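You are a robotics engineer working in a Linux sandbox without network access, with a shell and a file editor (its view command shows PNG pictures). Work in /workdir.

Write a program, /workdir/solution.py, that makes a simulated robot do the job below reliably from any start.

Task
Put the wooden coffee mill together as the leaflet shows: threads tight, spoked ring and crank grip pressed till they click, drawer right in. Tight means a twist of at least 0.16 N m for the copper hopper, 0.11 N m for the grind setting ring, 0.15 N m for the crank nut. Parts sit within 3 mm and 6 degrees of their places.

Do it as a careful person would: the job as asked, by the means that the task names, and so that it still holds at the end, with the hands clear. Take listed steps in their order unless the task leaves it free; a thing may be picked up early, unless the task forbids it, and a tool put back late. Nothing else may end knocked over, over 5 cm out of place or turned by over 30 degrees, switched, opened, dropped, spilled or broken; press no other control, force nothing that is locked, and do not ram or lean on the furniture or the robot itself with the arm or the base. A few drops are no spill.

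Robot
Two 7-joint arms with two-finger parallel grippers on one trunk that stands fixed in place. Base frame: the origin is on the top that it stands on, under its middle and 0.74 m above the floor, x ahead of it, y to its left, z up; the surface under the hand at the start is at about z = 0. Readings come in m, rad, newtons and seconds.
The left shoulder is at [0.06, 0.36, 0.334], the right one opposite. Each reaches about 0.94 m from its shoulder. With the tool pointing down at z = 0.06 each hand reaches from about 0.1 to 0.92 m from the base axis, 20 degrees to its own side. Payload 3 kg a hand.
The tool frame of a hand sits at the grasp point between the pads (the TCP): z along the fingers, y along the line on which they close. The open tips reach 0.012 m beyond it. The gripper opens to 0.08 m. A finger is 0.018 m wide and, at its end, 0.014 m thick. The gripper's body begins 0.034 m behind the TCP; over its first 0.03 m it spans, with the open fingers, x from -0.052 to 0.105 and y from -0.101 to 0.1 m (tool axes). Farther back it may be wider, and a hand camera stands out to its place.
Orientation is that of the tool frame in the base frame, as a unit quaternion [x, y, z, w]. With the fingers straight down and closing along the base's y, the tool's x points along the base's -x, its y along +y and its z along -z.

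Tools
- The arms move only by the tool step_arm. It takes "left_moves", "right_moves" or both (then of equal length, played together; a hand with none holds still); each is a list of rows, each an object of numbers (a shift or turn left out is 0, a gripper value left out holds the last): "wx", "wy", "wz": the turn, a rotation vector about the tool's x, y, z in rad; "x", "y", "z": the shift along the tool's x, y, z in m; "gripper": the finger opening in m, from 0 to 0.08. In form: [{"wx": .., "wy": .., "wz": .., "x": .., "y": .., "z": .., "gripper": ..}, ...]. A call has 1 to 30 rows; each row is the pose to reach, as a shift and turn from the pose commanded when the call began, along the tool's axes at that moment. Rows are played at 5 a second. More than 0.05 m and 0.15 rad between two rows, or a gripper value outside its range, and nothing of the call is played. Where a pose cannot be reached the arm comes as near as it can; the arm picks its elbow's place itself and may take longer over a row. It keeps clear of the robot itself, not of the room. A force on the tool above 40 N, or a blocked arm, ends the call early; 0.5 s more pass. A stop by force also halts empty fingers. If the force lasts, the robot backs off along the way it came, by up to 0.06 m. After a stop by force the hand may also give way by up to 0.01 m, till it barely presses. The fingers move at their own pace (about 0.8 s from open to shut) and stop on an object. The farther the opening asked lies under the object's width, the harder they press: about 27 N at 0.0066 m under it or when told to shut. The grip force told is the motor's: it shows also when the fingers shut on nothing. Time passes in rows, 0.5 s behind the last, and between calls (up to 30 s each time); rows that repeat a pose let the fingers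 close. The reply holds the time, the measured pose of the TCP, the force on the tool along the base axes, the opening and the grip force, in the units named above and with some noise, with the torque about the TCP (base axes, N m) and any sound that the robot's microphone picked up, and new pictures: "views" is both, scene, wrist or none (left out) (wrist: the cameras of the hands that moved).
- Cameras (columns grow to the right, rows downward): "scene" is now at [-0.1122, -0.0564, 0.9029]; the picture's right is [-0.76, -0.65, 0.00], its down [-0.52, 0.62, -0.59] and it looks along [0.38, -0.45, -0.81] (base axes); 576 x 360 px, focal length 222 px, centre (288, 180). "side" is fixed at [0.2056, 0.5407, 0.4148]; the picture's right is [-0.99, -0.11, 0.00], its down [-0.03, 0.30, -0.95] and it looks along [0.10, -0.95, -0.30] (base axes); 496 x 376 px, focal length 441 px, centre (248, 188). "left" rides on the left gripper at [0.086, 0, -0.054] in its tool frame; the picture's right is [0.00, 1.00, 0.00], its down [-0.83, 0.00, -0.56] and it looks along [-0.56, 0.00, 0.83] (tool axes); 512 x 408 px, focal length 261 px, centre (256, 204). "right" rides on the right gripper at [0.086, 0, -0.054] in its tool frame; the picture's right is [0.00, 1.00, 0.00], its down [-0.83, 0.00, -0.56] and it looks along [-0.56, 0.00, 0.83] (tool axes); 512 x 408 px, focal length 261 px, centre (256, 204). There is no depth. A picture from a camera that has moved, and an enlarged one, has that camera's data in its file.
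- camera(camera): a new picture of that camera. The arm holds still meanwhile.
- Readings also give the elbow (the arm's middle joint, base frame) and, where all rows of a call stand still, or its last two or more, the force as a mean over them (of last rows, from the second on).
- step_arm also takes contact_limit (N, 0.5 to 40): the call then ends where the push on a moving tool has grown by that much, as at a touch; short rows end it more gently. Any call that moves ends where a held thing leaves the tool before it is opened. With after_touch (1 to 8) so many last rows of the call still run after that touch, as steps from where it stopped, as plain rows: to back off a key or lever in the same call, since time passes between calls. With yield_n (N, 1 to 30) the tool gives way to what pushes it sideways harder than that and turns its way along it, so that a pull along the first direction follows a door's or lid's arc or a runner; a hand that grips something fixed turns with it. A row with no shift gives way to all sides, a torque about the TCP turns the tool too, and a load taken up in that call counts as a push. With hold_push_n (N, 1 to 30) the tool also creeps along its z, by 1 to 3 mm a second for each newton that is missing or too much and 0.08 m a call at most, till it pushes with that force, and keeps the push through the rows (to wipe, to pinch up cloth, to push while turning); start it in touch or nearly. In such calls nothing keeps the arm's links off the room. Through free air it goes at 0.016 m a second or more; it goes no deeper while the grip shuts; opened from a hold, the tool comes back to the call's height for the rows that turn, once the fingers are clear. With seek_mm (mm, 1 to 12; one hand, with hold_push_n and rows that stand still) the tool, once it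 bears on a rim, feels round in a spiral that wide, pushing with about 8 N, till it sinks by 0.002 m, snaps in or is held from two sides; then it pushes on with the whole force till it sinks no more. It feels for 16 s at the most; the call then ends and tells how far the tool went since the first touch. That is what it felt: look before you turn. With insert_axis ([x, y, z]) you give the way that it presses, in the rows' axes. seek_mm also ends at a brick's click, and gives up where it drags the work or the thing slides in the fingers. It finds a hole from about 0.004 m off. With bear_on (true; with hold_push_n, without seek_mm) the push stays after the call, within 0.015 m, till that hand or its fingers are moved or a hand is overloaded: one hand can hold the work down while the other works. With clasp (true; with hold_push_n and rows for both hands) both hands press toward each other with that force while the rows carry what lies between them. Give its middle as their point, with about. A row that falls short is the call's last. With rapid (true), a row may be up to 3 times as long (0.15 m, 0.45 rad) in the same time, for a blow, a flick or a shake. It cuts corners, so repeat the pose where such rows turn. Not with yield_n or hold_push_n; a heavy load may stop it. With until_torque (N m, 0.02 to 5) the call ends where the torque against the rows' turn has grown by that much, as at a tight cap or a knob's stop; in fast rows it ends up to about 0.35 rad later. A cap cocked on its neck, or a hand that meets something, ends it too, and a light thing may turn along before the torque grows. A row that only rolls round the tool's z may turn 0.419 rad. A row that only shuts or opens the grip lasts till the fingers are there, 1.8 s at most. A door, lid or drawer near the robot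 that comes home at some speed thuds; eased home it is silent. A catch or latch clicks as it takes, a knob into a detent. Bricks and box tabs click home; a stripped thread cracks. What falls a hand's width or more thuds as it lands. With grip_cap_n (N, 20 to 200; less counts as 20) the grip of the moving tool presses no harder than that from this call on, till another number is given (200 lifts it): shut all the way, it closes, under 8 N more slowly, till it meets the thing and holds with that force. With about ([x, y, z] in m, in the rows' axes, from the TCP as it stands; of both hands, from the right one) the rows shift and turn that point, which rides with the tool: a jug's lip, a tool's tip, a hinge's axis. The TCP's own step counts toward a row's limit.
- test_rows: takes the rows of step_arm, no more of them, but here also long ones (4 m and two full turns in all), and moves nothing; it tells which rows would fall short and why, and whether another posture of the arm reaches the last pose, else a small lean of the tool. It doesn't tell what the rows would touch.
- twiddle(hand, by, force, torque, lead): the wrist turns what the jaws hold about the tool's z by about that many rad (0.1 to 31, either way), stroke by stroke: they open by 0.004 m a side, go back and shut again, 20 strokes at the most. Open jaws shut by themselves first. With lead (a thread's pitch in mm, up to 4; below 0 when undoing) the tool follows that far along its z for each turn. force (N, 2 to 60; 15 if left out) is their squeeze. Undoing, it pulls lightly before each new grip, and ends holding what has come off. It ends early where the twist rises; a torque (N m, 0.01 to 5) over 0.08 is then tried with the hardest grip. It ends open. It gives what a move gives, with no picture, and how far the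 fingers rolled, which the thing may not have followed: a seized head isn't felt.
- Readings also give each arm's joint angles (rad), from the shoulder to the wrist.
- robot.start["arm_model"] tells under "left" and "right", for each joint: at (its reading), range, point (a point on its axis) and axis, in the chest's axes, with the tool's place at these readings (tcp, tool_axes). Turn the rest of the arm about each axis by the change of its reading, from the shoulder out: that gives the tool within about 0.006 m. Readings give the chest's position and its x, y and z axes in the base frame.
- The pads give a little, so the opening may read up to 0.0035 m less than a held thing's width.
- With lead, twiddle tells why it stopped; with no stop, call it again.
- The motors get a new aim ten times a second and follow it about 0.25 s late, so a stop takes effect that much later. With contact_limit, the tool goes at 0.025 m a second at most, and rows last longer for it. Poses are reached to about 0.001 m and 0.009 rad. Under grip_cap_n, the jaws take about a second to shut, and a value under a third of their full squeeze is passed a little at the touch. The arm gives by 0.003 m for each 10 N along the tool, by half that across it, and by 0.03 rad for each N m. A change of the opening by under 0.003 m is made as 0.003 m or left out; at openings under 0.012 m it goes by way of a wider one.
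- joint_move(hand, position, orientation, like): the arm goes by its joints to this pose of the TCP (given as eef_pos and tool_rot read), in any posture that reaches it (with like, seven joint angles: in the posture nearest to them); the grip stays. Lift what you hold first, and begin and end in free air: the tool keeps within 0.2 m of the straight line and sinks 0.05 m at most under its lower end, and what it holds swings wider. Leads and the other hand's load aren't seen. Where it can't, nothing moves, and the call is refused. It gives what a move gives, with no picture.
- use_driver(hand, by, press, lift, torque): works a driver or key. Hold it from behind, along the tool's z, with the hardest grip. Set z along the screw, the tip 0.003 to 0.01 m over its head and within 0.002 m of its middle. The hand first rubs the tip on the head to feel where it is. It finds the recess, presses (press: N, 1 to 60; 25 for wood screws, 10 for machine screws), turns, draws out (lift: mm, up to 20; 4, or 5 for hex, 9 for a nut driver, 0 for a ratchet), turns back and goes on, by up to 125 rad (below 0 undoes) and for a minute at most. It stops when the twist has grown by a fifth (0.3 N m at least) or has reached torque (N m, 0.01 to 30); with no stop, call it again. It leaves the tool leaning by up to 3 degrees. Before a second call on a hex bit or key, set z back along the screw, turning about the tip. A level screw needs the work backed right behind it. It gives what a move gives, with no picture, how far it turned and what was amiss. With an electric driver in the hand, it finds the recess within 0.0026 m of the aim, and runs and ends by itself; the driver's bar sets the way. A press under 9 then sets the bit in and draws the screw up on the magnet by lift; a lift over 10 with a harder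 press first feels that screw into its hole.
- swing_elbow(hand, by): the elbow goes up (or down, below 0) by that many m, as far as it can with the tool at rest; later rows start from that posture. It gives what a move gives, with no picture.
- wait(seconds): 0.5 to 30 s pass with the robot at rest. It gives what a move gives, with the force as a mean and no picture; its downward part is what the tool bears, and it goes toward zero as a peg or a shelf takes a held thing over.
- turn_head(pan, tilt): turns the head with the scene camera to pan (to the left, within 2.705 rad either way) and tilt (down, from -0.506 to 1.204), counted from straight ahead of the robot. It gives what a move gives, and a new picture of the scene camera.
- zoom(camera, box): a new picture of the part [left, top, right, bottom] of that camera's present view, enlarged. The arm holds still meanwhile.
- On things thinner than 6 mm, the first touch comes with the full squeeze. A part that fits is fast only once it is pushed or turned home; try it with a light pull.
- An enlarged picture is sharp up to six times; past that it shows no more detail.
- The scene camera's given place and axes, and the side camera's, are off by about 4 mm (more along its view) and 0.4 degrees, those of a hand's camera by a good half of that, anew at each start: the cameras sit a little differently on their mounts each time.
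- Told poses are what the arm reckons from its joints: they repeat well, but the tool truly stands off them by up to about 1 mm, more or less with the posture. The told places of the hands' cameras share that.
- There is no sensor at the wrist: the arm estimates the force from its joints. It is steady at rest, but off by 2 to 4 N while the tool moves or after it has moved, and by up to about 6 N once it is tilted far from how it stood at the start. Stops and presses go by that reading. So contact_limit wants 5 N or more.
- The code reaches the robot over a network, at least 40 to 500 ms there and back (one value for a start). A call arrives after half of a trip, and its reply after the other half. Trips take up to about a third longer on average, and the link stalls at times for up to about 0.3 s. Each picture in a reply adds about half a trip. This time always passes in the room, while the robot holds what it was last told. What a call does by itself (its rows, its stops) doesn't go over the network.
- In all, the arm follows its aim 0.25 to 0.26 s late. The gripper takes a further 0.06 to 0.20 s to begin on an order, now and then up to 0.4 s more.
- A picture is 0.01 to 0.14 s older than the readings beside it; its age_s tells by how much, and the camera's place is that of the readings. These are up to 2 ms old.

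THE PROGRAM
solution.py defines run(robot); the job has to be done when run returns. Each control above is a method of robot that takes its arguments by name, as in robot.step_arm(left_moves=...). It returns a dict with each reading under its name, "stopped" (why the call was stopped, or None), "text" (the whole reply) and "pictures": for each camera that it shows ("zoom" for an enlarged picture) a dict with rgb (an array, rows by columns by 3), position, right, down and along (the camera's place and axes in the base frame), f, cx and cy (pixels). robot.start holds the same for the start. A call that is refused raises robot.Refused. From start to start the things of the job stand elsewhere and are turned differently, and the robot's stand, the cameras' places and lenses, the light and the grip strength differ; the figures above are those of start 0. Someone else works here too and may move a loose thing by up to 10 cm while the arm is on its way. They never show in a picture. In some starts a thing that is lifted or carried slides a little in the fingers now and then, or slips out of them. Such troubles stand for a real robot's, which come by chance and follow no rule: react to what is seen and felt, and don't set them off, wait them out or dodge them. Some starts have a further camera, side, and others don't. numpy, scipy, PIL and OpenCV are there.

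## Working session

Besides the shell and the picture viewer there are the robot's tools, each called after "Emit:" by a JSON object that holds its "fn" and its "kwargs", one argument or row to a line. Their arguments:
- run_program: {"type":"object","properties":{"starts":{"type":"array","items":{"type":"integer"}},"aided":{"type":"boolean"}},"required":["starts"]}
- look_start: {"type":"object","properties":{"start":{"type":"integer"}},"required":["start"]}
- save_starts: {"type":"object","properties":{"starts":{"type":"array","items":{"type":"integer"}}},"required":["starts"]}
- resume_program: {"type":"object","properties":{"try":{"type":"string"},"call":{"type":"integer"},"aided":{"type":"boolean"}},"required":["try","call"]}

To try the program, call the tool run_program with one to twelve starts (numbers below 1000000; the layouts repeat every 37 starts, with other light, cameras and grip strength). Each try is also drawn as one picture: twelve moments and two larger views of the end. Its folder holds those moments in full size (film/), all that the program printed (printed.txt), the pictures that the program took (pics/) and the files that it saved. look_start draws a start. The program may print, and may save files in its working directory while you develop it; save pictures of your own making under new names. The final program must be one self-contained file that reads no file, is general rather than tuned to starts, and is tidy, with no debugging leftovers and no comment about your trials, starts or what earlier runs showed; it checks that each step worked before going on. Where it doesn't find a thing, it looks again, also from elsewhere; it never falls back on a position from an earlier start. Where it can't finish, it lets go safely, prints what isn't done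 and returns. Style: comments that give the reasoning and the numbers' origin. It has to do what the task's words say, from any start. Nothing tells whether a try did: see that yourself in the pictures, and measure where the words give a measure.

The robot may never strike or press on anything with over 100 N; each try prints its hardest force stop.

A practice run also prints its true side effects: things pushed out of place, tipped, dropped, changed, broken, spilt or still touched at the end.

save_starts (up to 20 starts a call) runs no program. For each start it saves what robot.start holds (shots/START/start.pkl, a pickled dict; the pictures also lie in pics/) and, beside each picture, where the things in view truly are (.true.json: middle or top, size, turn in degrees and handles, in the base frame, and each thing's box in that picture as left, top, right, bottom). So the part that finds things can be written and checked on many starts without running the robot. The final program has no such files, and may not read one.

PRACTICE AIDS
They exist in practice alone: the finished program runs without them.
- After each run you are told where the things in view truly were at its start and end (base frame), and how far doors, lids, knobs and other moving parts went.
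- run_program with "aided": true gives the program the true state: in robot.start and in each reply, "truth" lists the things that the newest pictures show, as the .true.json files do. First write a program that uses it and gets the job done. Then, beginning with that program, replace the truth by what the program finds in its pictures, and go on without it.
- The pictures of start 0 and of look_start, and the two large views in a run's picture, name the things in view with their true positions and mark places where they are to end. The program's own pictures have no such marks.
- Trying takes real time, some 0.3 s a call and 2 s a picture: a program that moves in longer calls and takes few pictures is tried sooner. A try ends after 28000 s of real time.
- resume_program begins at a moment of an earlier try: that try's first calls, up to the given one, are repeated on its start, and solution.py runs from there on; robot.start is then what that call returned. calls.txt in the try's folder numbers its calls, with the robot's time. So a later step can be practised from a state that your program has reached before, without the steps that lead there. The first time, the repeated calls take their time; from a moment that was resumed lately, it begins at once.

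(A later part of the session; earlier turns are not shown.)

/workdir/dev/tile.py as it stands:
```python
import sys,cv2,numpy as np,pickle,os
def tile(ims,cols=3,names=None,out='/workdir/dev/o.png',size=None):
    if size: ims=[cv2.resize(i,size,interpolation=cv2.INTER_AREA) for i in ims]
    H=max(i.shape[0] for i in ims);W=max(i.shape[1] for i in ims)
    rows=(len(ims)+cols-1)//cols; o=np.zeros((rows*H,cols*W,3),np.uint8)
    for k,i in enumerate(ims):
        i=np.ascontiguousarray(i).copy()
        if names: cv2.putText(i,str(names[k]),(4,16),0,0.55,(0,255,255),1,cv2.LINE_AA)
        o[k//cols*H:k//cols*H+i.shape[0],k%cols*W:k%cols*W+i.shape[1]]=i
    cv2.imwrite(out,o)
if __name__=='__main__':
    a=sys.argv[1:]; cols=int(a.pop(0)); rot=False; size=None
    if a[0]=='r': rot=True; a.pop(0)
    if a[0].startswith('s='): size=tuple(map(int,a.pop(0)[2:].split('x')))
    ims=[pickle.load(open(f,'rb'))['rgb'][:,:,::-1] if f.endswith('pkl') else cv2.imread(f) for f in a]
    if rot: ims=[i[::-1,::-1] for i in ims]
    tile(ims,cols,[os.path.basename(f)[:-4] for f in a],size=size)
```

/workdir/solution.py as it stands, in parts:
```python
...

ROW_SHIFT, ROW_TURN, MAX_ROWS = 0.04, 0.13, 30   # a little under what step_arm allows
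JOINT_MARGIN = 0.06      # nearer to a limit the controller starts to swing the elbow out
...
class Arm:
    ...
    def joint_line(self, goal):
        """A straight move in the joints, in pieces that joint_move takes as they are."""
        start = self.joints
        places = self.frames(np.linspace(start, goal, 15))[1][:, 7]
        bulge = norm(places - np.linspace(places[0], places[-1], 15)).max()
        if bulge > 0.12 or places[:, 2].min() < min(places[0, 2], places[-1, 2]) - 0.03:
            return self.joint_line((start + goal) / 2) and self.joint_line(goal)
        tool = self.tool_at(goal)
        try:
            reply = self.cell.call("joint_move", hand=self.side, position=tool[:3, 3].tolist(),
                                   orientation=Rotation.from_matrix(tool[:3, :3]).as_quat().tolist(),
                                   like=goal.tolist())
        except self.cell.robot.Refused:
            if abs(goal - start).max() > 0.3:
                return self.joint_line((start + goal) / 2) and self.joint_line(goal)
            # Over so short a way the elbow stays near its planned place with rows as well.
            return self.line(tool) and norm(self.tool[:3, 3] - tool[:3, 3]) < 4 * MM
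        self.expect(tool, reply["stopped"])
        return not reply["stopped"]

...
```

Emit:
{"fn": "run_program", "kwargs": {
  "starts": [97,98,99,100,101,102,103,104,105,106,107,108]
}}

```text
start 97: the program ran to its end; ended at 1482 s after 567 calls; force stops 0; side effects: none; picture: runs/053_start97/film.png
truly, at the start (base frame, m): wooden coffee mill middle [0.421, -0.184, 0.04], turned -95.0 degrees; grounds drawer middle [0.251, -0.477, 0.022], turned 101.0 degrees; ring burr middle [0.249, -0.176, 0.01], turned 129.0 degrees; burr shaft middle [0.435, -0.319, 0.066], turned -103.0 degrees; crank spacer middle [0.221, -0.081, 0.004], turned 78.0 degrees; mill crank middle [0.104, -0.094, 0.012], turned -180.0 degrees; copper hopper middle [0.457, -0.051, 0.028], turned -101.0 degrees; spoked bearing ring middle [0.389, 0.082, 0.01], turned -145.0 degrees; grind setting ring middle [0.285, -0.037, 0.01], turned -89.0 degrees; crank nut middle [0.207, 0.159, 0.009], turned -77.0 degrees; crank grip middle [0.203, 0.051, 0.014], turned 79.0 degrees; leaflet middle [0.618, -0.136, 0.133], turned -90.0 degrees; shaft holder middle [0.427, -0.353, 0.014], turned -103.0 degrees; mesh filter middle [0.44, 0.2, 0.032], turned -90.0 degrees; teal dripper middle [0.31, 0.189, 0.033], turned -90.0 degrees
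truly, at the end (base frame, m): wooden coffee mill middle [0.421, -0.184, 0.04], turned -101.0 degrees; grounds drawer middle [0.401, -0.179, 0.032], turned -101.0 degrees; ring burr middle [0.422, -0.184, 0.08], turned 124.0 degrees; burr shaft middle [0.421, -0.184, 0.121], turned -109.0 degrees; crank spacer middle [0.421, -0.184, 0.156], turned -7.0 degrees; mill crank middle [0.415, -0.22, 0.172], turned -100.0 degrees; copper hopper middle [0.421, -0.184, 0.097], turned -134.0 degrees; spoked bearing ring middle [0.421, -0.184, 0.13], turned 94.0 degrees; grind setting ring middle [0.421, -0.184, 0.142], turned 151.0 degrees; crank nut middle [0.421, -0.184, 0.18], turned 107.0 degrees; crank grip middle [0.409, -0.255, 0.189], turned -172.0 degrees
Trouble: the drawer is not where it was. Trying again.
Trouble: the crank slipped out of the fingers. Trying again.
The coffee mill is put together.

start 98: the program ran to its end; ended at 1392 s after 549 calls; force stops 0; side effects: none; picture: runs/053_start98/film.png
truly, at the start (base frame, m): wooden coffee mill middle [0.408, -0.133, 0.04], turned -89.0 degrees; grounds drawer middle [0.359, -0.439, 0.022], turned 71.0 degrees; ring burr middle [0.186, -0.191, 0.01], turned -43.0 degrees; burr shaft middle [0.437, -0.256, 0.066], turned -99.0 degrees; bronze bush middle [0.336, -0.262, 0.012], turned -137.0 degrees; crank spacer middle [0.352, -0.285, 0.004], turned 89.0 degrees; mill crank middle [0.177, -0.123, 0.012], turned -14.0 degrees; copper hopper middle [0.246, -0.03, 0.028], turned 104.0 degrees; spoked bearing ring middle [0.37, 0.124, 0.01], turned -90.0 degrees; grind setting ring middle [0.403, -0.021, 0.01], turned 113.0 degrees; crank nut middle [0.213, 0.114, 0.009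], turned -134.0 degrees; crank grip middle [0.288, 0.066, 0.014], turned -67.0 degrees; leaflet middle [0.605, -0.147, 0.133], turned -92.0 degrees; shaft holder middle [0.431, -0.291, 0.014], turned -99.0 degrees; mesh filter middle [0.44, 0.25, 0.032], turned -90.0 degrees; teal dripper middle [0.31, 0.239, 0.033], turned -90.0 degrees
truly, at the end (base frame, m): wooden coffee mill middle [0.406, -0.132, 0.04], turned -94.0 degrees; grounds drawer middle [0.385, -0.131, 0.032], turned -94.0 degrees; ring burr middle [0.406, -0.133, 0.08], turned 105.0 degrees; burr shaft middle [0.406, -0.133, 0.121], turned -103.0 degrees; bronze bush middle [0.406, -0.132, 0.136], turned -72.0 degrees; crank spacer middle [0.406, -0.133, 0.156], turned 70.0 degrees; mill crank middle [0.403, -0.169, 0.172], turned -94.0 degrees; copper hopper middle [0.406, -0.132, 0.097], turned -162.0 degrees; spoked bearing ring middle [0.406, -0.132, 0.13], turned -27.0 degrees; grind setting ring middle [0.406, -0.132, 0.142], turned 7.0 degrees; crank nut middle [0.406, -0.133, 0.18], turned -68.0 degrees; crank grip middle [0.401, -0.205, 0.189], turned 54.0 degrees
Trouble: the burr shaft slipped out of the fingers. Trying again.
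Trouble: the crank slipped out of the fingers. Trying again.
The coffee mill is put together.

start 99: the program ran to its end; ended at 1311 s after 512 calls; force stops 0; side effects: none; picture: runs/053_start99/film.png
truly, at the start (base frame, m): wooden coffee mill middle [0.401, -0.1, 0.04], turned -81.0 degrees; grounds drawer middle [0.272, -0.43, 0.022], turned -115.0 degrees; ring burr middle [0.238, -0.315, 0.01], turned -62.0 degrees; burr shaft middle [0.426, -0.28, 0.066], turned -93.0 degrees; bronze bush middle [0.5, -0.348, 0.012], turned 38.0 degrees; crank spacer middle [0.104, 0.087, 0.004], turned 101.0 degrees; mill crank middle [0.265, -0.134, 0.012], turned -147.0 degrees; copper hopper middle [0.136, -0.175, 0.028], turned -111.0 degrees; spoked bearing ring middle [0.341, 0.1, 0.01], turned -60.0 degrees; grind setting ring middle [0.275, 0.011, 0.01], turned -68.0 degrees; crank nut middle [0.105, -0.088, 0.009], turned -110.0 degrees; crank grip middle [0.118, -0.016, 0.014], turned -30.0 degrees; shaft holder middle [0.424, -0.315, 0.014], turned -93.0 degrees; leaflet middle [0.598, -0.048, 0.133], turned -92.0 degrees; mesh filter middle [0.44, 0.25, 0.032], turned -90.0 degrees; leaflet middle [0.624, 0.435, 0.133], turned -90.0 degrees
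truly, at the end (base frame, m): wooden coffee mill middle [0.4, -0.101, 0.04], turned -84.0 degrees; grounds drawer middle [0.379, -0.104, 0.032], turned -84.0 degrees; ring burr middle [0.4, -0.101, 0.08], turned -86.0 degrees; burr shaft middle [0.4, -0.101, 0.121], turned 176.0 degrees; bronze bush middle [0.4, -0.101, 0.136], turned -66.0 degrees; crank spacer middle [0.4, -0.102, 0.156], turned 54.0 degrees; mill crank middle [0.404, -0.138, 0.172], turned -84.0 degrees; copper hopper middle [0.4, -0.101, 0.097], turned 138.0 degrees; spoked bearing ring middle [0.4, -0.101, 0.13], turned 97.0 degrees; grind setting ring middle [0.4, -0.101, 0.142], turned -174.0 degrees; crank nut middle [0.4, -0.102, 0.18], turned -166.0 degrees; crank grip middle [0.407, -0.174, 0.189], turned 57.0 degrees
The coffee mill is put together.

start 100: the program ran to its end; ended at 1642 s after 694 calls; force stops 0; side effects: none; picture: runs/053_start100/film.png
truly, at the start (base frame, m): wooden coffee mill middle [0.355, -0.112, 0.04], turned -20.0 degrees; grounds drawer middle [0.161, -0.177, 0.022], turned -7.0 degrees; ring burr middle [0.265, -0.333, 0.01], turned -166.0 degrees; burr shaft middle [0.355, -0.285, 0.066], turned -93.0 degrees; bronze bush middle [0.281, -0.255, 0.012], turned -94.0 degrees; crank spacer middle [0.424, -0.001, 0.004], turned 1.0 degrees; mill crank middle [0.079, 0.083, 0.012], turned 155.0 degrees; copper hopper middle [0.306, 0.111, 0.028], turned 107.0 degrees; spoked bearing ring middle [0.445, 0.154, 0.01], turned -168.0 degrees; grind setting ring middle [0.342, 0.027, 0.01], turned -50.0 degrees; crank nut middle [0.212, -0.057, 0.009], turned -10.0 degrees; crank grip middle [0.158, 0.15, 0.014], turned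 -67.0 degrees; leaflet middle [0.564, -0.154, 0.133], turned -94.0 degrees; shaft holder middle [0.353, -0.32, 0.014], turned -93.0 degrees; mesh filter middle [0.39, 0.25, 0.032], turned -90.0 degrees; leaflet middle [0.574, 0.435, 0.133], turned -90.0 degrees
truly, at the end (base frame, m): wooden coffee mill middle [0.355, -0.112, 0.04], turned -52.0 degrees; grounds drawer middle [0.339, -0.126, 0.032], turned -52.0 degrees; ring burr middle [0.356, -0.113, 0.08], turned -38.0 degrees; burr shaft middle [0.356, -0.112, 0.121], turned -61.0 degrees; bronze bush middle [0.356, -0.113, 0.136], turned 173.0 degrees; crank spacer middle [0.356, -0.113, 0.156], turned 108.0 degrees; mill crank middle [0.378, -0.141, 0.173], turned -52.0 degrees; copper hopper middle [0.355, -0.112, 0.097], turned 160.0 degrees; spoked bearing ring middle [0.355, -0.112, 0.13], turned -139.0 degrees; grind setting ring middle [0.355, -0.112, 0.142], turned -117.0 degrees; crank nut middle [0.356, -0.113, 0.18], turned 119.0 degrees; crank grip middle [0.4, -0.169, 0.19], turned -174.0 degrees
Trouble: the crank does not sit in the fingers as it was taken. Trying again.
Trouble: the crank grip slipped out of the fingers. Trying again.
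Trouble: the crank grip slipped out of the fingers. Trying again.
Trouble: the right arm was stopped on its way. Trying again.
Trouble: the crank's pin is not where it was. Trying again.
The coffee mill is put together.

start 101: the program ran to its end; ended at 1416 s after 628 calls; force stops 0; side effects: none; picture: runs/053_start101/film.png
truly, at the start (base frame, m): wooden coffee mill middle [0.42, -0.131, 0.04], turned -90.0 degrees; grounds drawer middle [0.189, -0.149, 0.022], turned 43.0 degrees; ring burr middle [0.313, 0.093, 0.01], turned 167.0 degrees; burr shaft middle [0.448, -0.257, 0.066], turned -89.0 degrees; bronze bush middle [0.384, -0.321, 0.012], turned -65.0 degrees; crank spacer middle [0.431, 0.073, 0.004], turned -163.0 degrees; mill crank middle [0.295, -0.148, 0.012], turned 97.0 degrees; copper hopper middle [0.46, -0.008, 0.028], turned -50.0 degrees; spoked bearing ring middle [0.435, 0.148, 0.01], turned -60.0 degrees; grind setting ring middle [0.34, 0.02, 0.01], turned 167.0 degrees; crank nut middle [0.211, -0.024, 0.009], turned -135.0 degrees; crank grip middle [0.092, 0.001, 0.014], turned 19.0 degrees; leaflet middle [0.621, -0.131, 0.133], turned -89.0 degrees; mesh filter middle [0.44, 0.25, 0.032], turned -90.0 degrees; shaft holder middle [0.449, -0.292, 0.014], turned -89.0 degrees; teal dripper middle [0.31, 0.239, 0.033], turned -90.0 degrees
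truly, at the end (base frame, m): wooden coffee mill middle [0.42, -0.131, 0.04], turned -91.0 degrees; grounds drawer middle [0.399, -0.13, 0.032], turned -91.0 degrees; ring burr middle [0.42, -0.131, 0.08], turned -4.0 degrees; burr shaft middle [0.42, -0.131, 0.121], turned 168.0 degrees; bronze bush middle [0.42, -0.131, 0.136], turned -172.0 degrees; crank spacer middle [0.42, -0.131, 0.156], turned -60.0 degrees; mill crank middle [0.419, -0.167, 0.172], turned -91.0 degrees; copper hopper middle [0.42, -0.131, 0.097], turned 7.0 degrees; spoked bearing ring middle [0.42, -0.131, 0.13], turned -168.0 degrees; grind setting ring middle [0.42, -0.131, 0.142], turned 60.0 degrees; crank nut middle [0.42, -0.132, 0.181], turned 6.0 degrees; crank grip middle [0.418, -0.204, 0.189], turned 103.0 degrees
Trouble: the crank slipped out of the fingers. Trying again.
Trouble: the copper hopper is not where it was. Trying again.
The coffee mill is put together.

start 102: the program ran to its end; ended at 1199 s after 486 calls; force stops 0; side effects: none; picture: runs/053_start102/film.png
truly, at the start (base frame, m): wooden coffee mill middle [0.389, -0.117, 0.04], turned -92.0 degrees; grounds drawer middle [0.299, -0.287, 0.022], turned -100.0 degrees; ring burr middle [0.253, -0.184, 0.01], turned 140.0 degrees; burr shaft middle [0.444, -0.232, 0.066], turned -89.0 degrees; bronze bush middle [0.307, -0.417, 0.012], turned 88.0 degrees; crank spacer middle [0.11, 0.08, 0.004], turned -22.0 degrees; mill crank middle [0.198, -0.007, 0.012], turned 30.0 degrees; copper hopper middle [0.157, -0.104, 0.028], turned 7.0 degrees; spoked bearing ring middle [0.426, 0.055, 0.01], turned -6.0 degrees; grind setting ring middle [0.264, -0.1, 0.01], turned -58.0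 degrees; crank nut middle [0.082, -0.009, 0.009], turned -53.0 degrees; crank grip middle [0.316, 0.097, 0.014], turned 60.0 degrees; leaflet middle [0.597, -0.073, 0.133], turned -90.0 degrees; shaft holder middle [0.444, -0.267, 0.014], turned -89.0 degrees; mesh filter middle [0.44, 0.25, 0.032], turned -90.0 degrees; teal dripper middle [0.31, 0.239, 0.033], turned -90.0 degrees
truly, at the end (base frame, m): wooden coffee mill middle [0.389, -0.117, 0.04], turned -95.0 degrees; grounds drawer middle [0.368, -0.116, 0.032], turned -95.0 degrees; ring burr middle [0.389, -0.117, 0.08], turned 25.0 degrees; burr shaft middle [0.389, -0.117, 0.121], turned -105.0 degrees; bronze bush middle [0.389, -0.117, 0.136], turned 93.0 degrees; crank spacer middle [0.389, -0.117, 0.156], turned 18.0 degrees; mill crank middle [0.386, -0.153, 0.172], turned -95.0 degrees; copper hopper middle [0.389, -0.117, 0.097], turned -20.0 degrees; spoked bearing ring middle [0.389, -0.117, 0.13], turned -160.0 degrees; grind setting ring middle [0.389, -0.117, 0.142], turned -160.0 degrees; crank nut middle [0.389, -0.118, 0.181], turned 111.0 degrees; crank grip middle [0.383, -0.189, 0.189], turned -78.0 degrees
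The coffee mill is put together.

start 103: the program ran to its end; ended at 1654 s after 603 calls; force stops 0; side effects: none; picture: runs/053_start103/film.png
truly, at the start (base frame, m): wooden coffee mill middle [0.427, -0.321, 0.04], turned -70.0 degrees; grounds drawer middle [0.184, -0.5, 0.022], turned -121.0 degrees; ring burr middle [0.409, -0.167, 0.01], turned -103.0 degrees; burr shaft middle [0.357, -0.471, 0.066], turned -96.0 degrees; bronze bush middle [0.279, -0.369, 0.012], turned -79.0 degrees; crank spacer middle [0.281, -0.11, 0.004], turned 48.0 degrees; mill crank middle [0.254, -0.271, 0.012], turned 33.0 degrees; copper hopper middle [0.144, -0.214, 0.028], turned 73.0 degrees; spoked bearing ring middle [0.447, -0.057, 0.01], turned 10.0 degrees; grind setting ring middle [0.315, -0.19, 0.01], turned -94.0 degrees; crank nut middle [0.22, -0.109, 0.009], turned -46.0 degrees; crank grip middle [0.229, -0.188, 0.014], turned 96.0 degrees; leaflet middle [0.624, 0.235, 0.133], turned -90.0 degrees; mesh filter middle [0.44, 0.05, 0.032], turned -90.0 degrees; shaft holder middle [0.354, -0.506, 0.014], turned -96.0 degrees; leaflet middle [0.624, -0.32, 0.133], turned -90.0 degrees
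truly, at the end (base frame, m): wooden coffee mill middle [0.427, -0.321, 0.04], turned -76.0 degrees; grounds drawer middle [0.407, -0.327, 0.032], turned -76.0 degrees; ring burr middle [0.427, -0.321, 0.08], turned -159.0 degrees; burr shaft middle [0.427, -0.321, 0.121], turned -176.0 degrees; bronze bush middle [0.427, -0.321, 0.136], turned 153.0 degrees; crank spacer middle [0.427, -0.321, 0.156], turned -95.0 degrees; mill crank middle [0.436, -0.356, 0.173], turned -76.0 degrees; copper hopper middle [0.427, -0.321, 0.097], turned -35.0 degrees; spoked bearing ring middle [0.427, -0.321, 0.13], turned -79.0 degrees; grind setting ring middle [0.427, -0.321, 0.142], turned 171.0 degrees; crank nut middle [0.428, -0.321, 0.18], turned 165.0 degrees; crank grip middle [0.445, -0.391, 0.189], turned -157.0 degrees
Trouble: the crank grip slipped out of the fingers. Trying again.
The coffee mill is put together.

start 104: the program ran to its end; ended at 1516 s after 572 calls; force stops 0; side effects: none; picture: runs/053_start104/film.png
truly, at the start (base frame, m): wooden coffee mill middle [0.416, -0.101, 0.04], turned 1.0 degrees; grounds drawer middle [0.209, -0.3, 0.022], turned -157.0 degrees; ring burr middle [0.18, -0.146, 0.01], turned 148.0 degrees; burr shaft middle [0.397, -0.24, 0.066], turned -65.0 degrees; bronze bush middle [0.358, -0.384, 0.012], turned -15.0 degrees; crank spacer middle [0.5, 0.108, 0.004], turned -16.0 degrees; mill crank middle [0.149, 0.071, 0.012], turned 104.0 degrees; copper hopper middle [0.276, -0.115, 0.028], turned -169.0 degrees; spoked bearing ring middle [0.377, 0.099, 0.01], turned -124.0 degrees; grind setting ring middle [0.466, 0.039, 0.01], turned -67.0 degrees; crank nut middle [0.262, -0.191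, 0.009], turned 100.0 degrees; crank grip middle [0.3, 0.071, 0.014], turned 79.0 degrees; mesh filter middle [0.44, 0.25, 0.032], turned -90.0 degrees; leaflet middle [0.624, 0.435, 0.133], turned -90.0 degrees; walnut post middle [0.475, 0.43, 0.074], turned -90.0 degrees; leaflet middle [0.612, -0.132, 0.133], turned -88.0 degrees
truly, at the end (base frame, m): wooden coffee mill middle [0.417, -0.103, 0.04], turned -65.0 degrees; grounds drawer middle [0.398, -0.112, 0.032], turned -65.0 degrees; ring burr middle [0.417, -0.103, 0.08], turned -177.0 degrees; burr shaft middle [0.417, -0.103, 0.121], turned 14.0 degrees; bronze bush middle [0.417, -0.103, 0.136], turned -42.0 degrees; crank spacer middle [0.417, -0.103, 0.156], turned 78.0 degrees; mill crank middle [0.432, -0.136, 0.172], turned -65.0 degrees; copper hopper middle [0.417, -0.103, 0.097], turned -1.0 degrees; spoked bearing ring middle [0.417, -0.103, 0.13], turned -111.0 degrees; grind setting ring middle [0.417, -0.103, 0.142], turned -174.0 degrees; crank nut middle [0.417, -0.104, 0.181], turned 104.0 degrees; crank grip middle [0.447, -0.169, 0.189], turned -72.0 degrees
Trouble: the spoked ring has sprung out of its catch. Trying again.
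The coffee mill is put together.

start 105: the program ran to its end; ended at 1417 s after 544 calls; force stops 0; side effects: none; picture: runs/053_start105/film.png
truly, at the start (base frame, m): wooden coffee mill middle [0.407, -0.127, 0.04], turned -90.0 degrees; grounds drawer middle [0.293, -0.42, 0.022], turned 70.0 degrees; ring burr middle [0.214, -0.242, 0.01], turned -20.0 degrees; burr shaft middle [0.438, -0.261, 0.066], turned -88.0 degrees; bronze bush middle [0.472, -0.403, 0.012], turned -57.0 degrees; crank spacer middle [0.307, -0.226, 0.004], turned 61.0 degrees; mill crank middle [0.289, -0.108, 0.012], turned -95.0 degrees; copper hopper middle [0.184, 0.058, 0.028], turned 89.0 degrees; spoked bearing ring middle [0.403, 0.05, 0.01], turned 101.0 degrees; grind setting ring middle [0.354, -0.024, 0.01], turned -101.0 degrees; crank nut middle [0.228, -0.036, 0.009], turned -26.0 degrees; crank grip middle [0.404, 0.161, 0.014], turned 20.0 degrees; leaflet middle [0.607, -0.121, 0.133], turned -87.0 degrees; shaft holder middle [0.438, -0.296, 0.014], turned -88.0 degrees; mesh filter middle [0.44, 0.25, 0.032], turned -90.0 degrees; teal dripper middle [0.31, 0.239, 0.033], turned -90.0 degrees
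truly, at the end (base frame, m): wooden coffee mill middle [0.409, -0.127, 0.04], turned -92.0 degrees; grounds drawer middle [0.388, -0.127, 0.032], turned -91.0 degrees; ring burr middle [0.409, -0.127, 0.08], turned -171.0 degrees; burr shaft middle [0.409, -0.127, 0.121], turned -10.0 degrees; bronze bush middle [0.409, -0.127, 0.136], turned -87.0 degrees; crank spacer middle [0.409, -0.127, 0.156], turned 129.0 degrees; mill crank middle [0.409, -0.164, 0.172], turned -91.0 degrees; copper hopper middle [0.409, -0.127, 0.097], turned -174.0 degrees; spoked bearing ring middle [0.409, -0.127, 0.13], turned 95.0 degrees; grind setting ring middle [0.409, -0.127, 0.142], turned 103.0 degrees; crank nut middle [0.409, -0.128, 0.18], turned -138.0 degrees; crank grip middle [0.408, -0.2, 0.189], turned 62.0 degrees
The coffee mill is put together.

start 106: the program ran to its end; ended at 1361 s after 564 calls; force stops 0; side effects: none; picture: runs/053_start106/film.png
truly, at the start (base frame, m): wooden coffee mill middle [0.41, -0.22, 0.04], turned -90.0 degrees; grounds drawer middle [0.244, -0.406, 0.022], turned 161.0 degrees; ring burr middle [0.241, -0.253, 0.01], turned -54.0 degrees; burr shaft middle [0.38, -0.383, 0.066], turned -93.0 degrees; bronze bush middle [0.388, -0.319, 0.012], turned 66.0 degrees; crank spacer middle [0.307, -0.197, 0.004], turned 108.0 degrees; mill crank middle [0.093, -0.167, 0.012], turned 63.0 degrees; copper hopper middle [0.317, -0.005, 0.028], turned 177.0 degrees; spoked bearing ring middle [0.433, -0.059, 0.01], turned -107.0 degrees; grind setting ring middle [0.29, -0.088, 0.01], turned -84.0 degrees; crank nut middle [0.377, 0.063, 0.009], turned -20.0 degrees; crank grip middle [0.192, -0.051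, 0.014], turned 158.0 degrees; leaflet middle [0.589, -0.176, 0.133], turned -90.0 degrees; shaft holder middle [0.379, -0.418, 0.014], turned -93.0 degrees; mesh filter middle [0.44, 0.15, 0.032], turned -90.0 degrees; teal dripper middle [0.31, 0.139, 0.033], turned -90.0 degrees
truly, at the end (base frame, m): wooden coffee mill middle [0.412, -0.219, 0.04], turned -96.0 degrees; grounds drawer middle [0.39, -0.218, 0.032], turned -96.0 degrees; ring burr middle [0.412, -0.219, 0.08], turned 142.0 degrees; burr shaft middle [0.412, -0.219, 0.121], turned -14.0 degrees; crank spacer middle [0.412, -0.219, 0.156], turned 38.0 degrees; mill crank middle [0.408, -0.255, 0.172], turned -96.0 degrees; copper hopper middle [0.412, -0.219, 0.097], turned -131.0 degrees; spoked bearing ring middle [0.412, -0.219, 0.13], turned 80.0 degrees; grind setting ring middle [0.412, -0.219, 0.142], turned 164.0 degrees; crank nut middle [0.411, -0.22, 0.18], turned 110.0 degrees; crank grip middle [0.404, -0.291, 0.189], turned -70.0 degrees
Trouble: the crank's pin is not where it was. Trying again.
The coffee mill is put together.

start 107: the program ran to its end; ended at 1534 s after 593 calls; force stops 0; side effects: none; picture: runs/053_start107/film.png
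truly, at the start (base frame, m): wooden coffee mill middle [0.416, -0.233, 0.04], turned -89.0 degrees; grounds drawer middle [0.189, -0.219, 0.022], turned -53.0 degrees; ring burr middle [0.461, -0.523, 0.01], turned 35.0 degrees; burr shaft middle [0.383, -0.394, 0.066], turned -97.0 degrees; bronze bush middle [0.181, -0.348, 0.012], turned 177.0 degrees; crank spacer middle [0.427, -0.136, 0.004], turned -39.0 degrees; mill crank middle [0.279, -0.033, 0.012], turned -74.0 degrees; copper hopper middle [0.253, -0.392, 0.028], turned 176.0 degrees; spoked bearing ring middle [0.463, -0.06, 0.01], turned -127.0 degrees; grind setting ring middle [0.377, -0.099, 0.01], turned -85.0 degrees; crank nut middle [0.361, -0.014, 0.009], turned -46.0 degrees; crank grip middle [0.192, -0.045, 0.014], turned 63.0 degrees; leaflet middle [0.621, -0.194, 0.133], turned -91.0 degrees; shaft holder middle [0.379, -0.429, 0.014], turned -97.0 degrees; mesh filter middle [0.44, 0.15, 0.032], turned -90.0 degrees; teal dripper middle [0.31, 0.139, 0.033], turned -90.0 degrees
truly, at the end (base frame, m): wooden coffee mill middle [0.415, -0.233, 0.04], turned -93.0 degrees; grounds drawer middle [0.394, -0.232, 0.032], turned -93.0 degrees; ring burr middle [0.415, -0.233, 0.08], turned 101.0 degrees; burr shaft middle [0.415, -0.233, 0.121], turned -102.0 degrees; bronze bush middle [0.415, -0.233, 0.136], turned -74.0 degrees; crank spacer middle [0.415, -0.233, 0.156], turned -13.0 degrees; mill crank middle [0.413, -0.269, 0.173], turned -93.0 degrees; copper hopper middle [0.415, -0.233, 0.097], turned 170.0 degrees; spoked bearing ring middle [0.415, -0.233, 0.13], turned 117.0 degrees; grind setting ring middle [0.415, -0.233, 0.142], turned 163.0 degrees; crank nut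 middle [0.415, -0.234, 0.18], turned -139.0 degrees; crank grip middle [0.412, -0.305, 0.189], turned -55.0 degrees
Trouble: the drawer slipped out of the fingers. Trying again.
Trouble: the crank nut slipped out of the fingers. Trying again.
The coffee mill is put together.

start 108: the program ran to its end; ended at 1456 s after 657 calls; force stops 0; side effects: none; picture: runs/053_start108/film.png
truly, at the start (base frame, m): wooden coffee mill middle [0.41, -0.12, 0.04], turned -90.0 degrees; grounds drawer middle [0.224, -0.344, 0.022], turned -175.0 degrees; ring burr middle [0.46, -0.399, 0.01], turned -140.0 degrees; burr shaft middle [0.448, -0.24, 0.066], turned -91.0 degrees; bronze bush middle [0.31, -0.126, 0.012], turned -114.0 degrees; crank spacer middle [0.44, 0.167, 0.004], turned 22.0 degrees; mill crank middle [0.275, -0.216, 0.012], turned 17.0 degrees; copper hopper middle [0.443, 0.02, 0.028], turned 12.0 degrees; spoked bearing ring middle [0.428, 0.105, 0.01], turned -81.0 degrees; grind setting ring middle [0.268, -0.04, 0.01], turned -104.0 degrees; crank nut middle [0.353, 0.073, 0.009], turned -47.0 degrees; crank grip middle [0.184, 0.118, 0.014], turned -85.0 degrees; leaflet middle [0.627, -0.1, 0.133], turned -90.0 degrees; shaft holder middle [0.447, -0.275, 0.014], turned -91.0 degrees; mesh filter middle [0.44, 0.25, 0.032], turned -90.0 degrees
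truly, at the end (base frame, m): wooden coffee mill middle [0.411, -0.12, 0.04], turned -94.0 degrees; grounds drawer middle [0.39, -0.118, 0.032], turned -94.0 degrees; ring burr middle [0.411, -0.12, 0.08], turned -54.0 degrees; burr shaft middle [0.411, -0.121, 0.121], turned -103.0 degrees; bronze bush middle [0.411, -0.12, 0.136], turned -70.0 degrees; crank spacer middle [0.411, -0.12, 0.156], turned 37.0 degrees; mill crank middle [0.408, -0.156, 0.173], turned -94.0 degrees; copper hopper middle [0.411, -0.12, 0.097], turned -55.0 degrees; spoked bearing ring middle [0.411, -0.12, 0.13], turned 25.0 degrees; grind setting ring middle [0.411, -0.12, 0.142], turned 142.0 degrees; crank nut middle [0.411, -0.121, 0.18], turned 75.0 degrees; crank grip middle [0.406, -0.192, 0.19], turned 112.0 degrees
Trouble: the fingers did not close on the crank spacer. Trying again.
The coffee mill is put together.
```

```bash
cd /workdir; cat dev/src/*.py | cmp - solution.py && echo same; cmp solution.py runs/053_start97/solution.py && echo "same as run"; for n in 97 106; do ls runs/053_start$n/pics/*zoom.png | sed 's/.*\///; s/_zoom.png//' | tr '\n' ' '; echo; grep -n twiddle runs/053_start$n/calls.txt | head -3; done; grep -n "" runs/053_start100/calls.txt | sed -n 540,660p | awk '{printf "%s %s %s; ", $1,$2,$4}' | sed 's/step_arm/s/g; s/joint_move/J/g; s/[0-9]*://g'
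```

```text
same
same as run
006 007 008 009 010 011 012 013 015 019 020 023 024 029 033 034 043 044 052 058 072 079 087 098 105 114 118 121 129 137 145 154 157 167 176 188 190 199 208 209 219 227 228 238 246 247 312 313 321 329 330 345 354 355 356 369 379 380 381 397 398 408 416 417 418 429 430 437 447 448 455 456 464 472 473 474 490 498 499 500 528 530 533 534 542 552 558 567 576 577 578 589 598 599 603 619 620 
337:337 791.0 s twiddle
338:338 815.6 s twiddle
452:452 1093.7 s twiddle
008 009 010 011 012 013 014 015 016 017 018 019 023 024 027 028 033 042 043 044 045 046 050 051 059 070 080 087 096 104 112 117 123 133 143 156 157 166 175 176 186 194 195 206 215 216 278 279 283 293 294 310 319 320 321 339 349 350 351 368 369 378 386 387 388 399 400 407 415 416 417 432 440 446 456 464 465 466 495 496 499 500 504 513 519 524 533 534 535 553 554 561 562 567 576 577 578 589 600 601 605 615 616 
309:309 635.8 s twiddle
310:310 658.7 s twiddle
420:420 910.1 s twiddle
540 1334.8 zoom; 541 1335.9 s; 542 1338.5 s; 543 1340.0 s; 544 1341.8 s; 545 1343.2 J; 546 1345.7 J; 547 1346.8 wait; 548 1346.9 zoom; 549 1348.2 s; 550 1351.5 s; 551 1352.5 s; 552 1354.3 s; 553 1355.4 wait; 554 1355.5 zoom; 555 1360.2 J; 556 1361.6 J; 557 1363.9 J; 558 1366.1 J; 559 1368.0 s; 560 1369.9 J; 561 1371.8 J; 562 1372.8 J; 563 1373.9 wait; 564 1374.0 zoom; 565 1375.1 s; 566 1377.8 s; 567 1379.5 s; 568 1381.3 s; 569 1387.0 J; 570 1388.0 J; 571 1389.0 wait; 572 1389.1 zoom; 573 1390.4 s; 574 1393.7 s; 575 1394.7 s; 576 1395.7 s; 577 1396.8 wait; 578 1396.8 zoom; 579 1398.6 J; 580 1404.1 J; 581 1405.8 s; 582 1407.5 J; 583 1409.0 J; 584 1410.0 J; 585 1411.1 wait; 586 1411.2 zoom; 587 1412.2 s; 588 1414.8 s; 589 1416.0 s; 590 1417.8 s; 591 1419.0 J; 592 1420.5 J; 593 1421.6 J; 594 1422.7 wait; 595 1422.8 zoom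; 596 1423.1 zoom; 597 1435.9 zoom; 598 1463.2 zoom; 599 1464.4 J; 600 1465.9 J; 601 1466.9 J; 602 1467.7 s; 603 1474.5 s; 604 1475.5 s; 605 1477.4 s; 606 1480.7 J; 607 1483.0 J; 608 1485.1 J; 609 1486.3 turn_head; 610 1486.4 zoom; 611 1486.6 zoom; 612 1486.7 zoom; 613 1486.9 zoom; 614 1487.0 zoom; 615 1487.2 zoom; 616 1487.3 zoom; 617 1487.4 zoom; 618 1487.6 zoom; 619 1487.7 zoom; 620 1487.9 zoom; 621 1488.0 zoom; 622 1517.6 s; 623 1519.5 J; 624 1521.5 J; 625 1522.5 wait; 626 1522.6 zoom; 627 1523.6 zoom; 628 1527.0 J; 629 1528.9 J; 630 1530.1 s; 631 1531.8 J; 632 1532.9 wait; 633 1533.0 zoom; 634 1536.0 zoom; 635 1539.7 s; 636 1542.5 J; 637 1543.6 wait; 638 1543.7 zoom; 639 1544.7 s; 640 1547.3 s; 641 1548.3 s; 642 1550.1 s; 643 1553.4 J; 644 1554.4 J; 645 1555.5 wait; 646 1555.5 zoom; 647 1556.0 zoom; 648 1561.2 zoom; 649 1562.2 s; 650 1567.1 s; 651 1568.1 s; 652 1569.5 s; 653 1571.4 J; 654 1572.7 J; 655 1573.9 s; 656 1577.1 J; 657 1578.2 wait; 658 1578.3 zoom; 659 1585.6 s; 660 1591.2 s; 
```

```bash
cd /workdir; A=runs/053_start97/pics; B=runs/053_start106/pics; C=runs/053_start100/pics; ls $C/*zoom.png | sed 's/.*\///; s/_zoom.png//' | tail -62 | tr '\n' ' '; python3 dev/tile.py 4 $A/345_zoom.png $A/354_zoom.png $A/379_zoom.png $A/381_zoom.png $B/310_zoom.png $B/319_zoom.png $B/349_zoom.png $B/351_zoom.png
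```

```text
479 486 487 496 505 506 507 517 525 526 527 555 556 559 560 565 575 576 579 580 585 595 596 599 600 606 614 620 632 640 646 654 663 664 665 666 680 681 682 683 684 685 686 687 688 689 690 691 696 697 703 704 708 716 717 718 730 739 740 744 754 755 
```

View /workdir/dev/o.png

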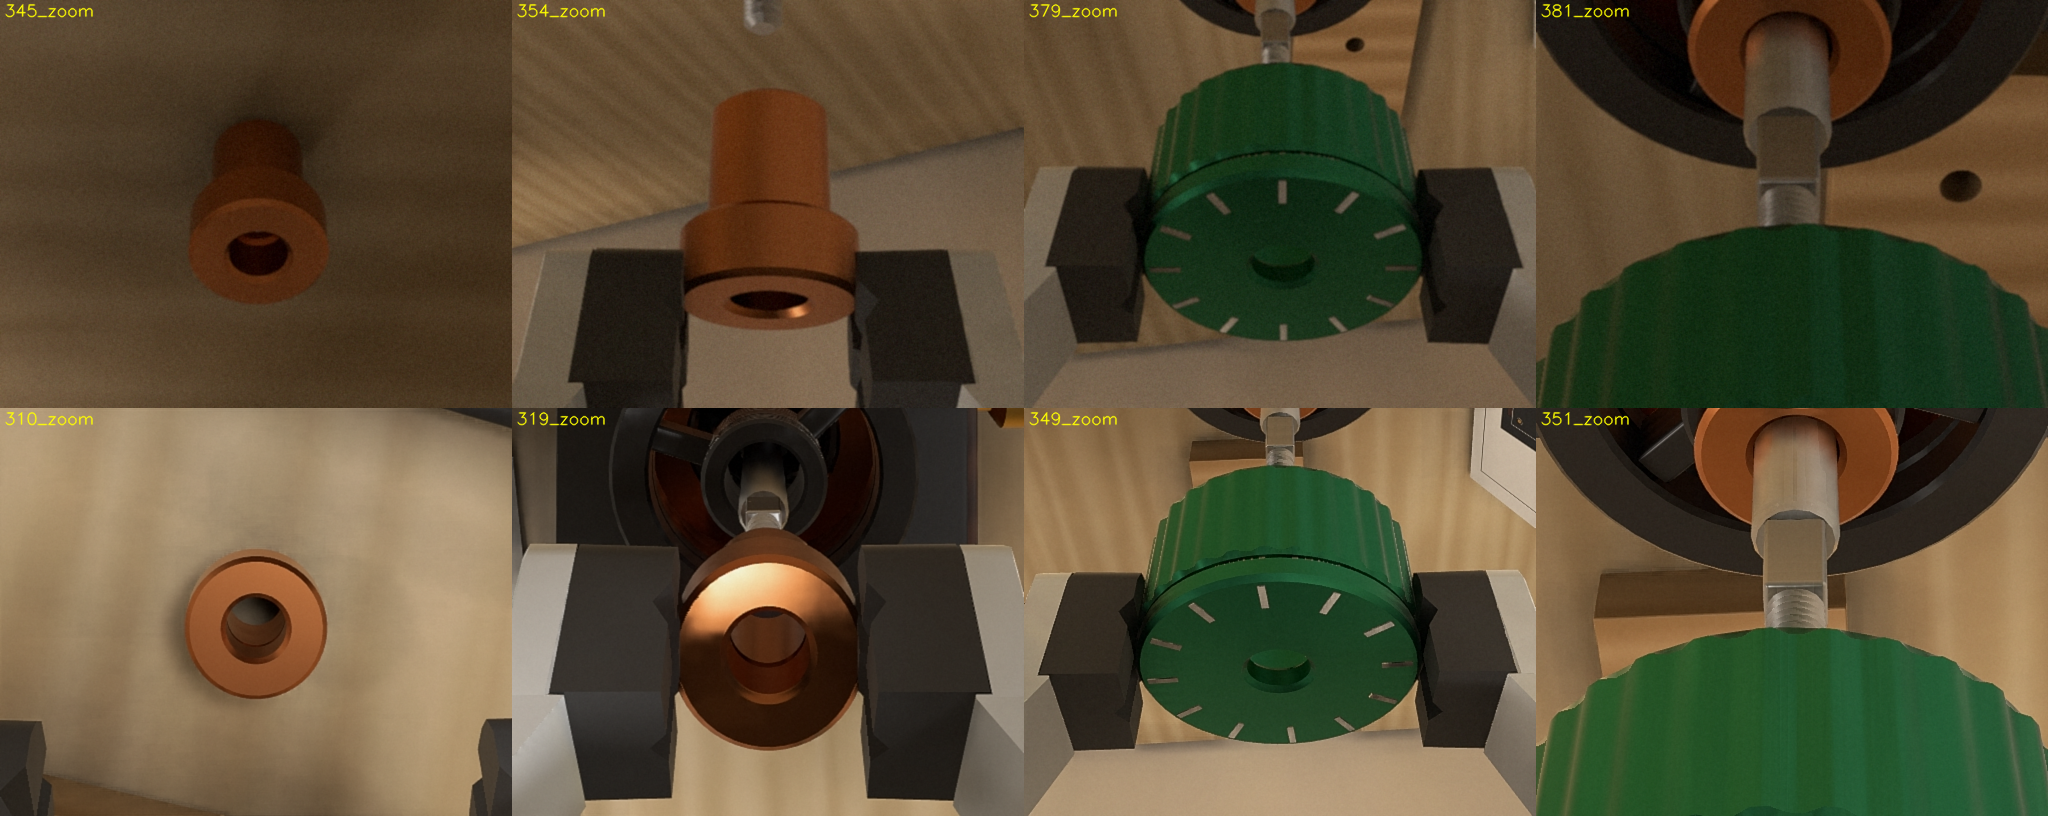

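```bash
cd /workdir; C=runs/053_start100/pics; python3 dev/tile.py 4 $C/585_zoom.png $C/595_zoom.png $C/600_zoom.png $C/606_zoom.png $C/614_zoom.png $C/620_zoom.png $C/632_zoom.png $C/640_zoom.png $C/646_zoom.png $C/654_zoom.png $C/663_zoom.png $C/664_zoom.png $C/665_zoom.png $C/666_zoom.png $C/697_zoom.png $C/718_zoom.png
```

```text
(no output)
```

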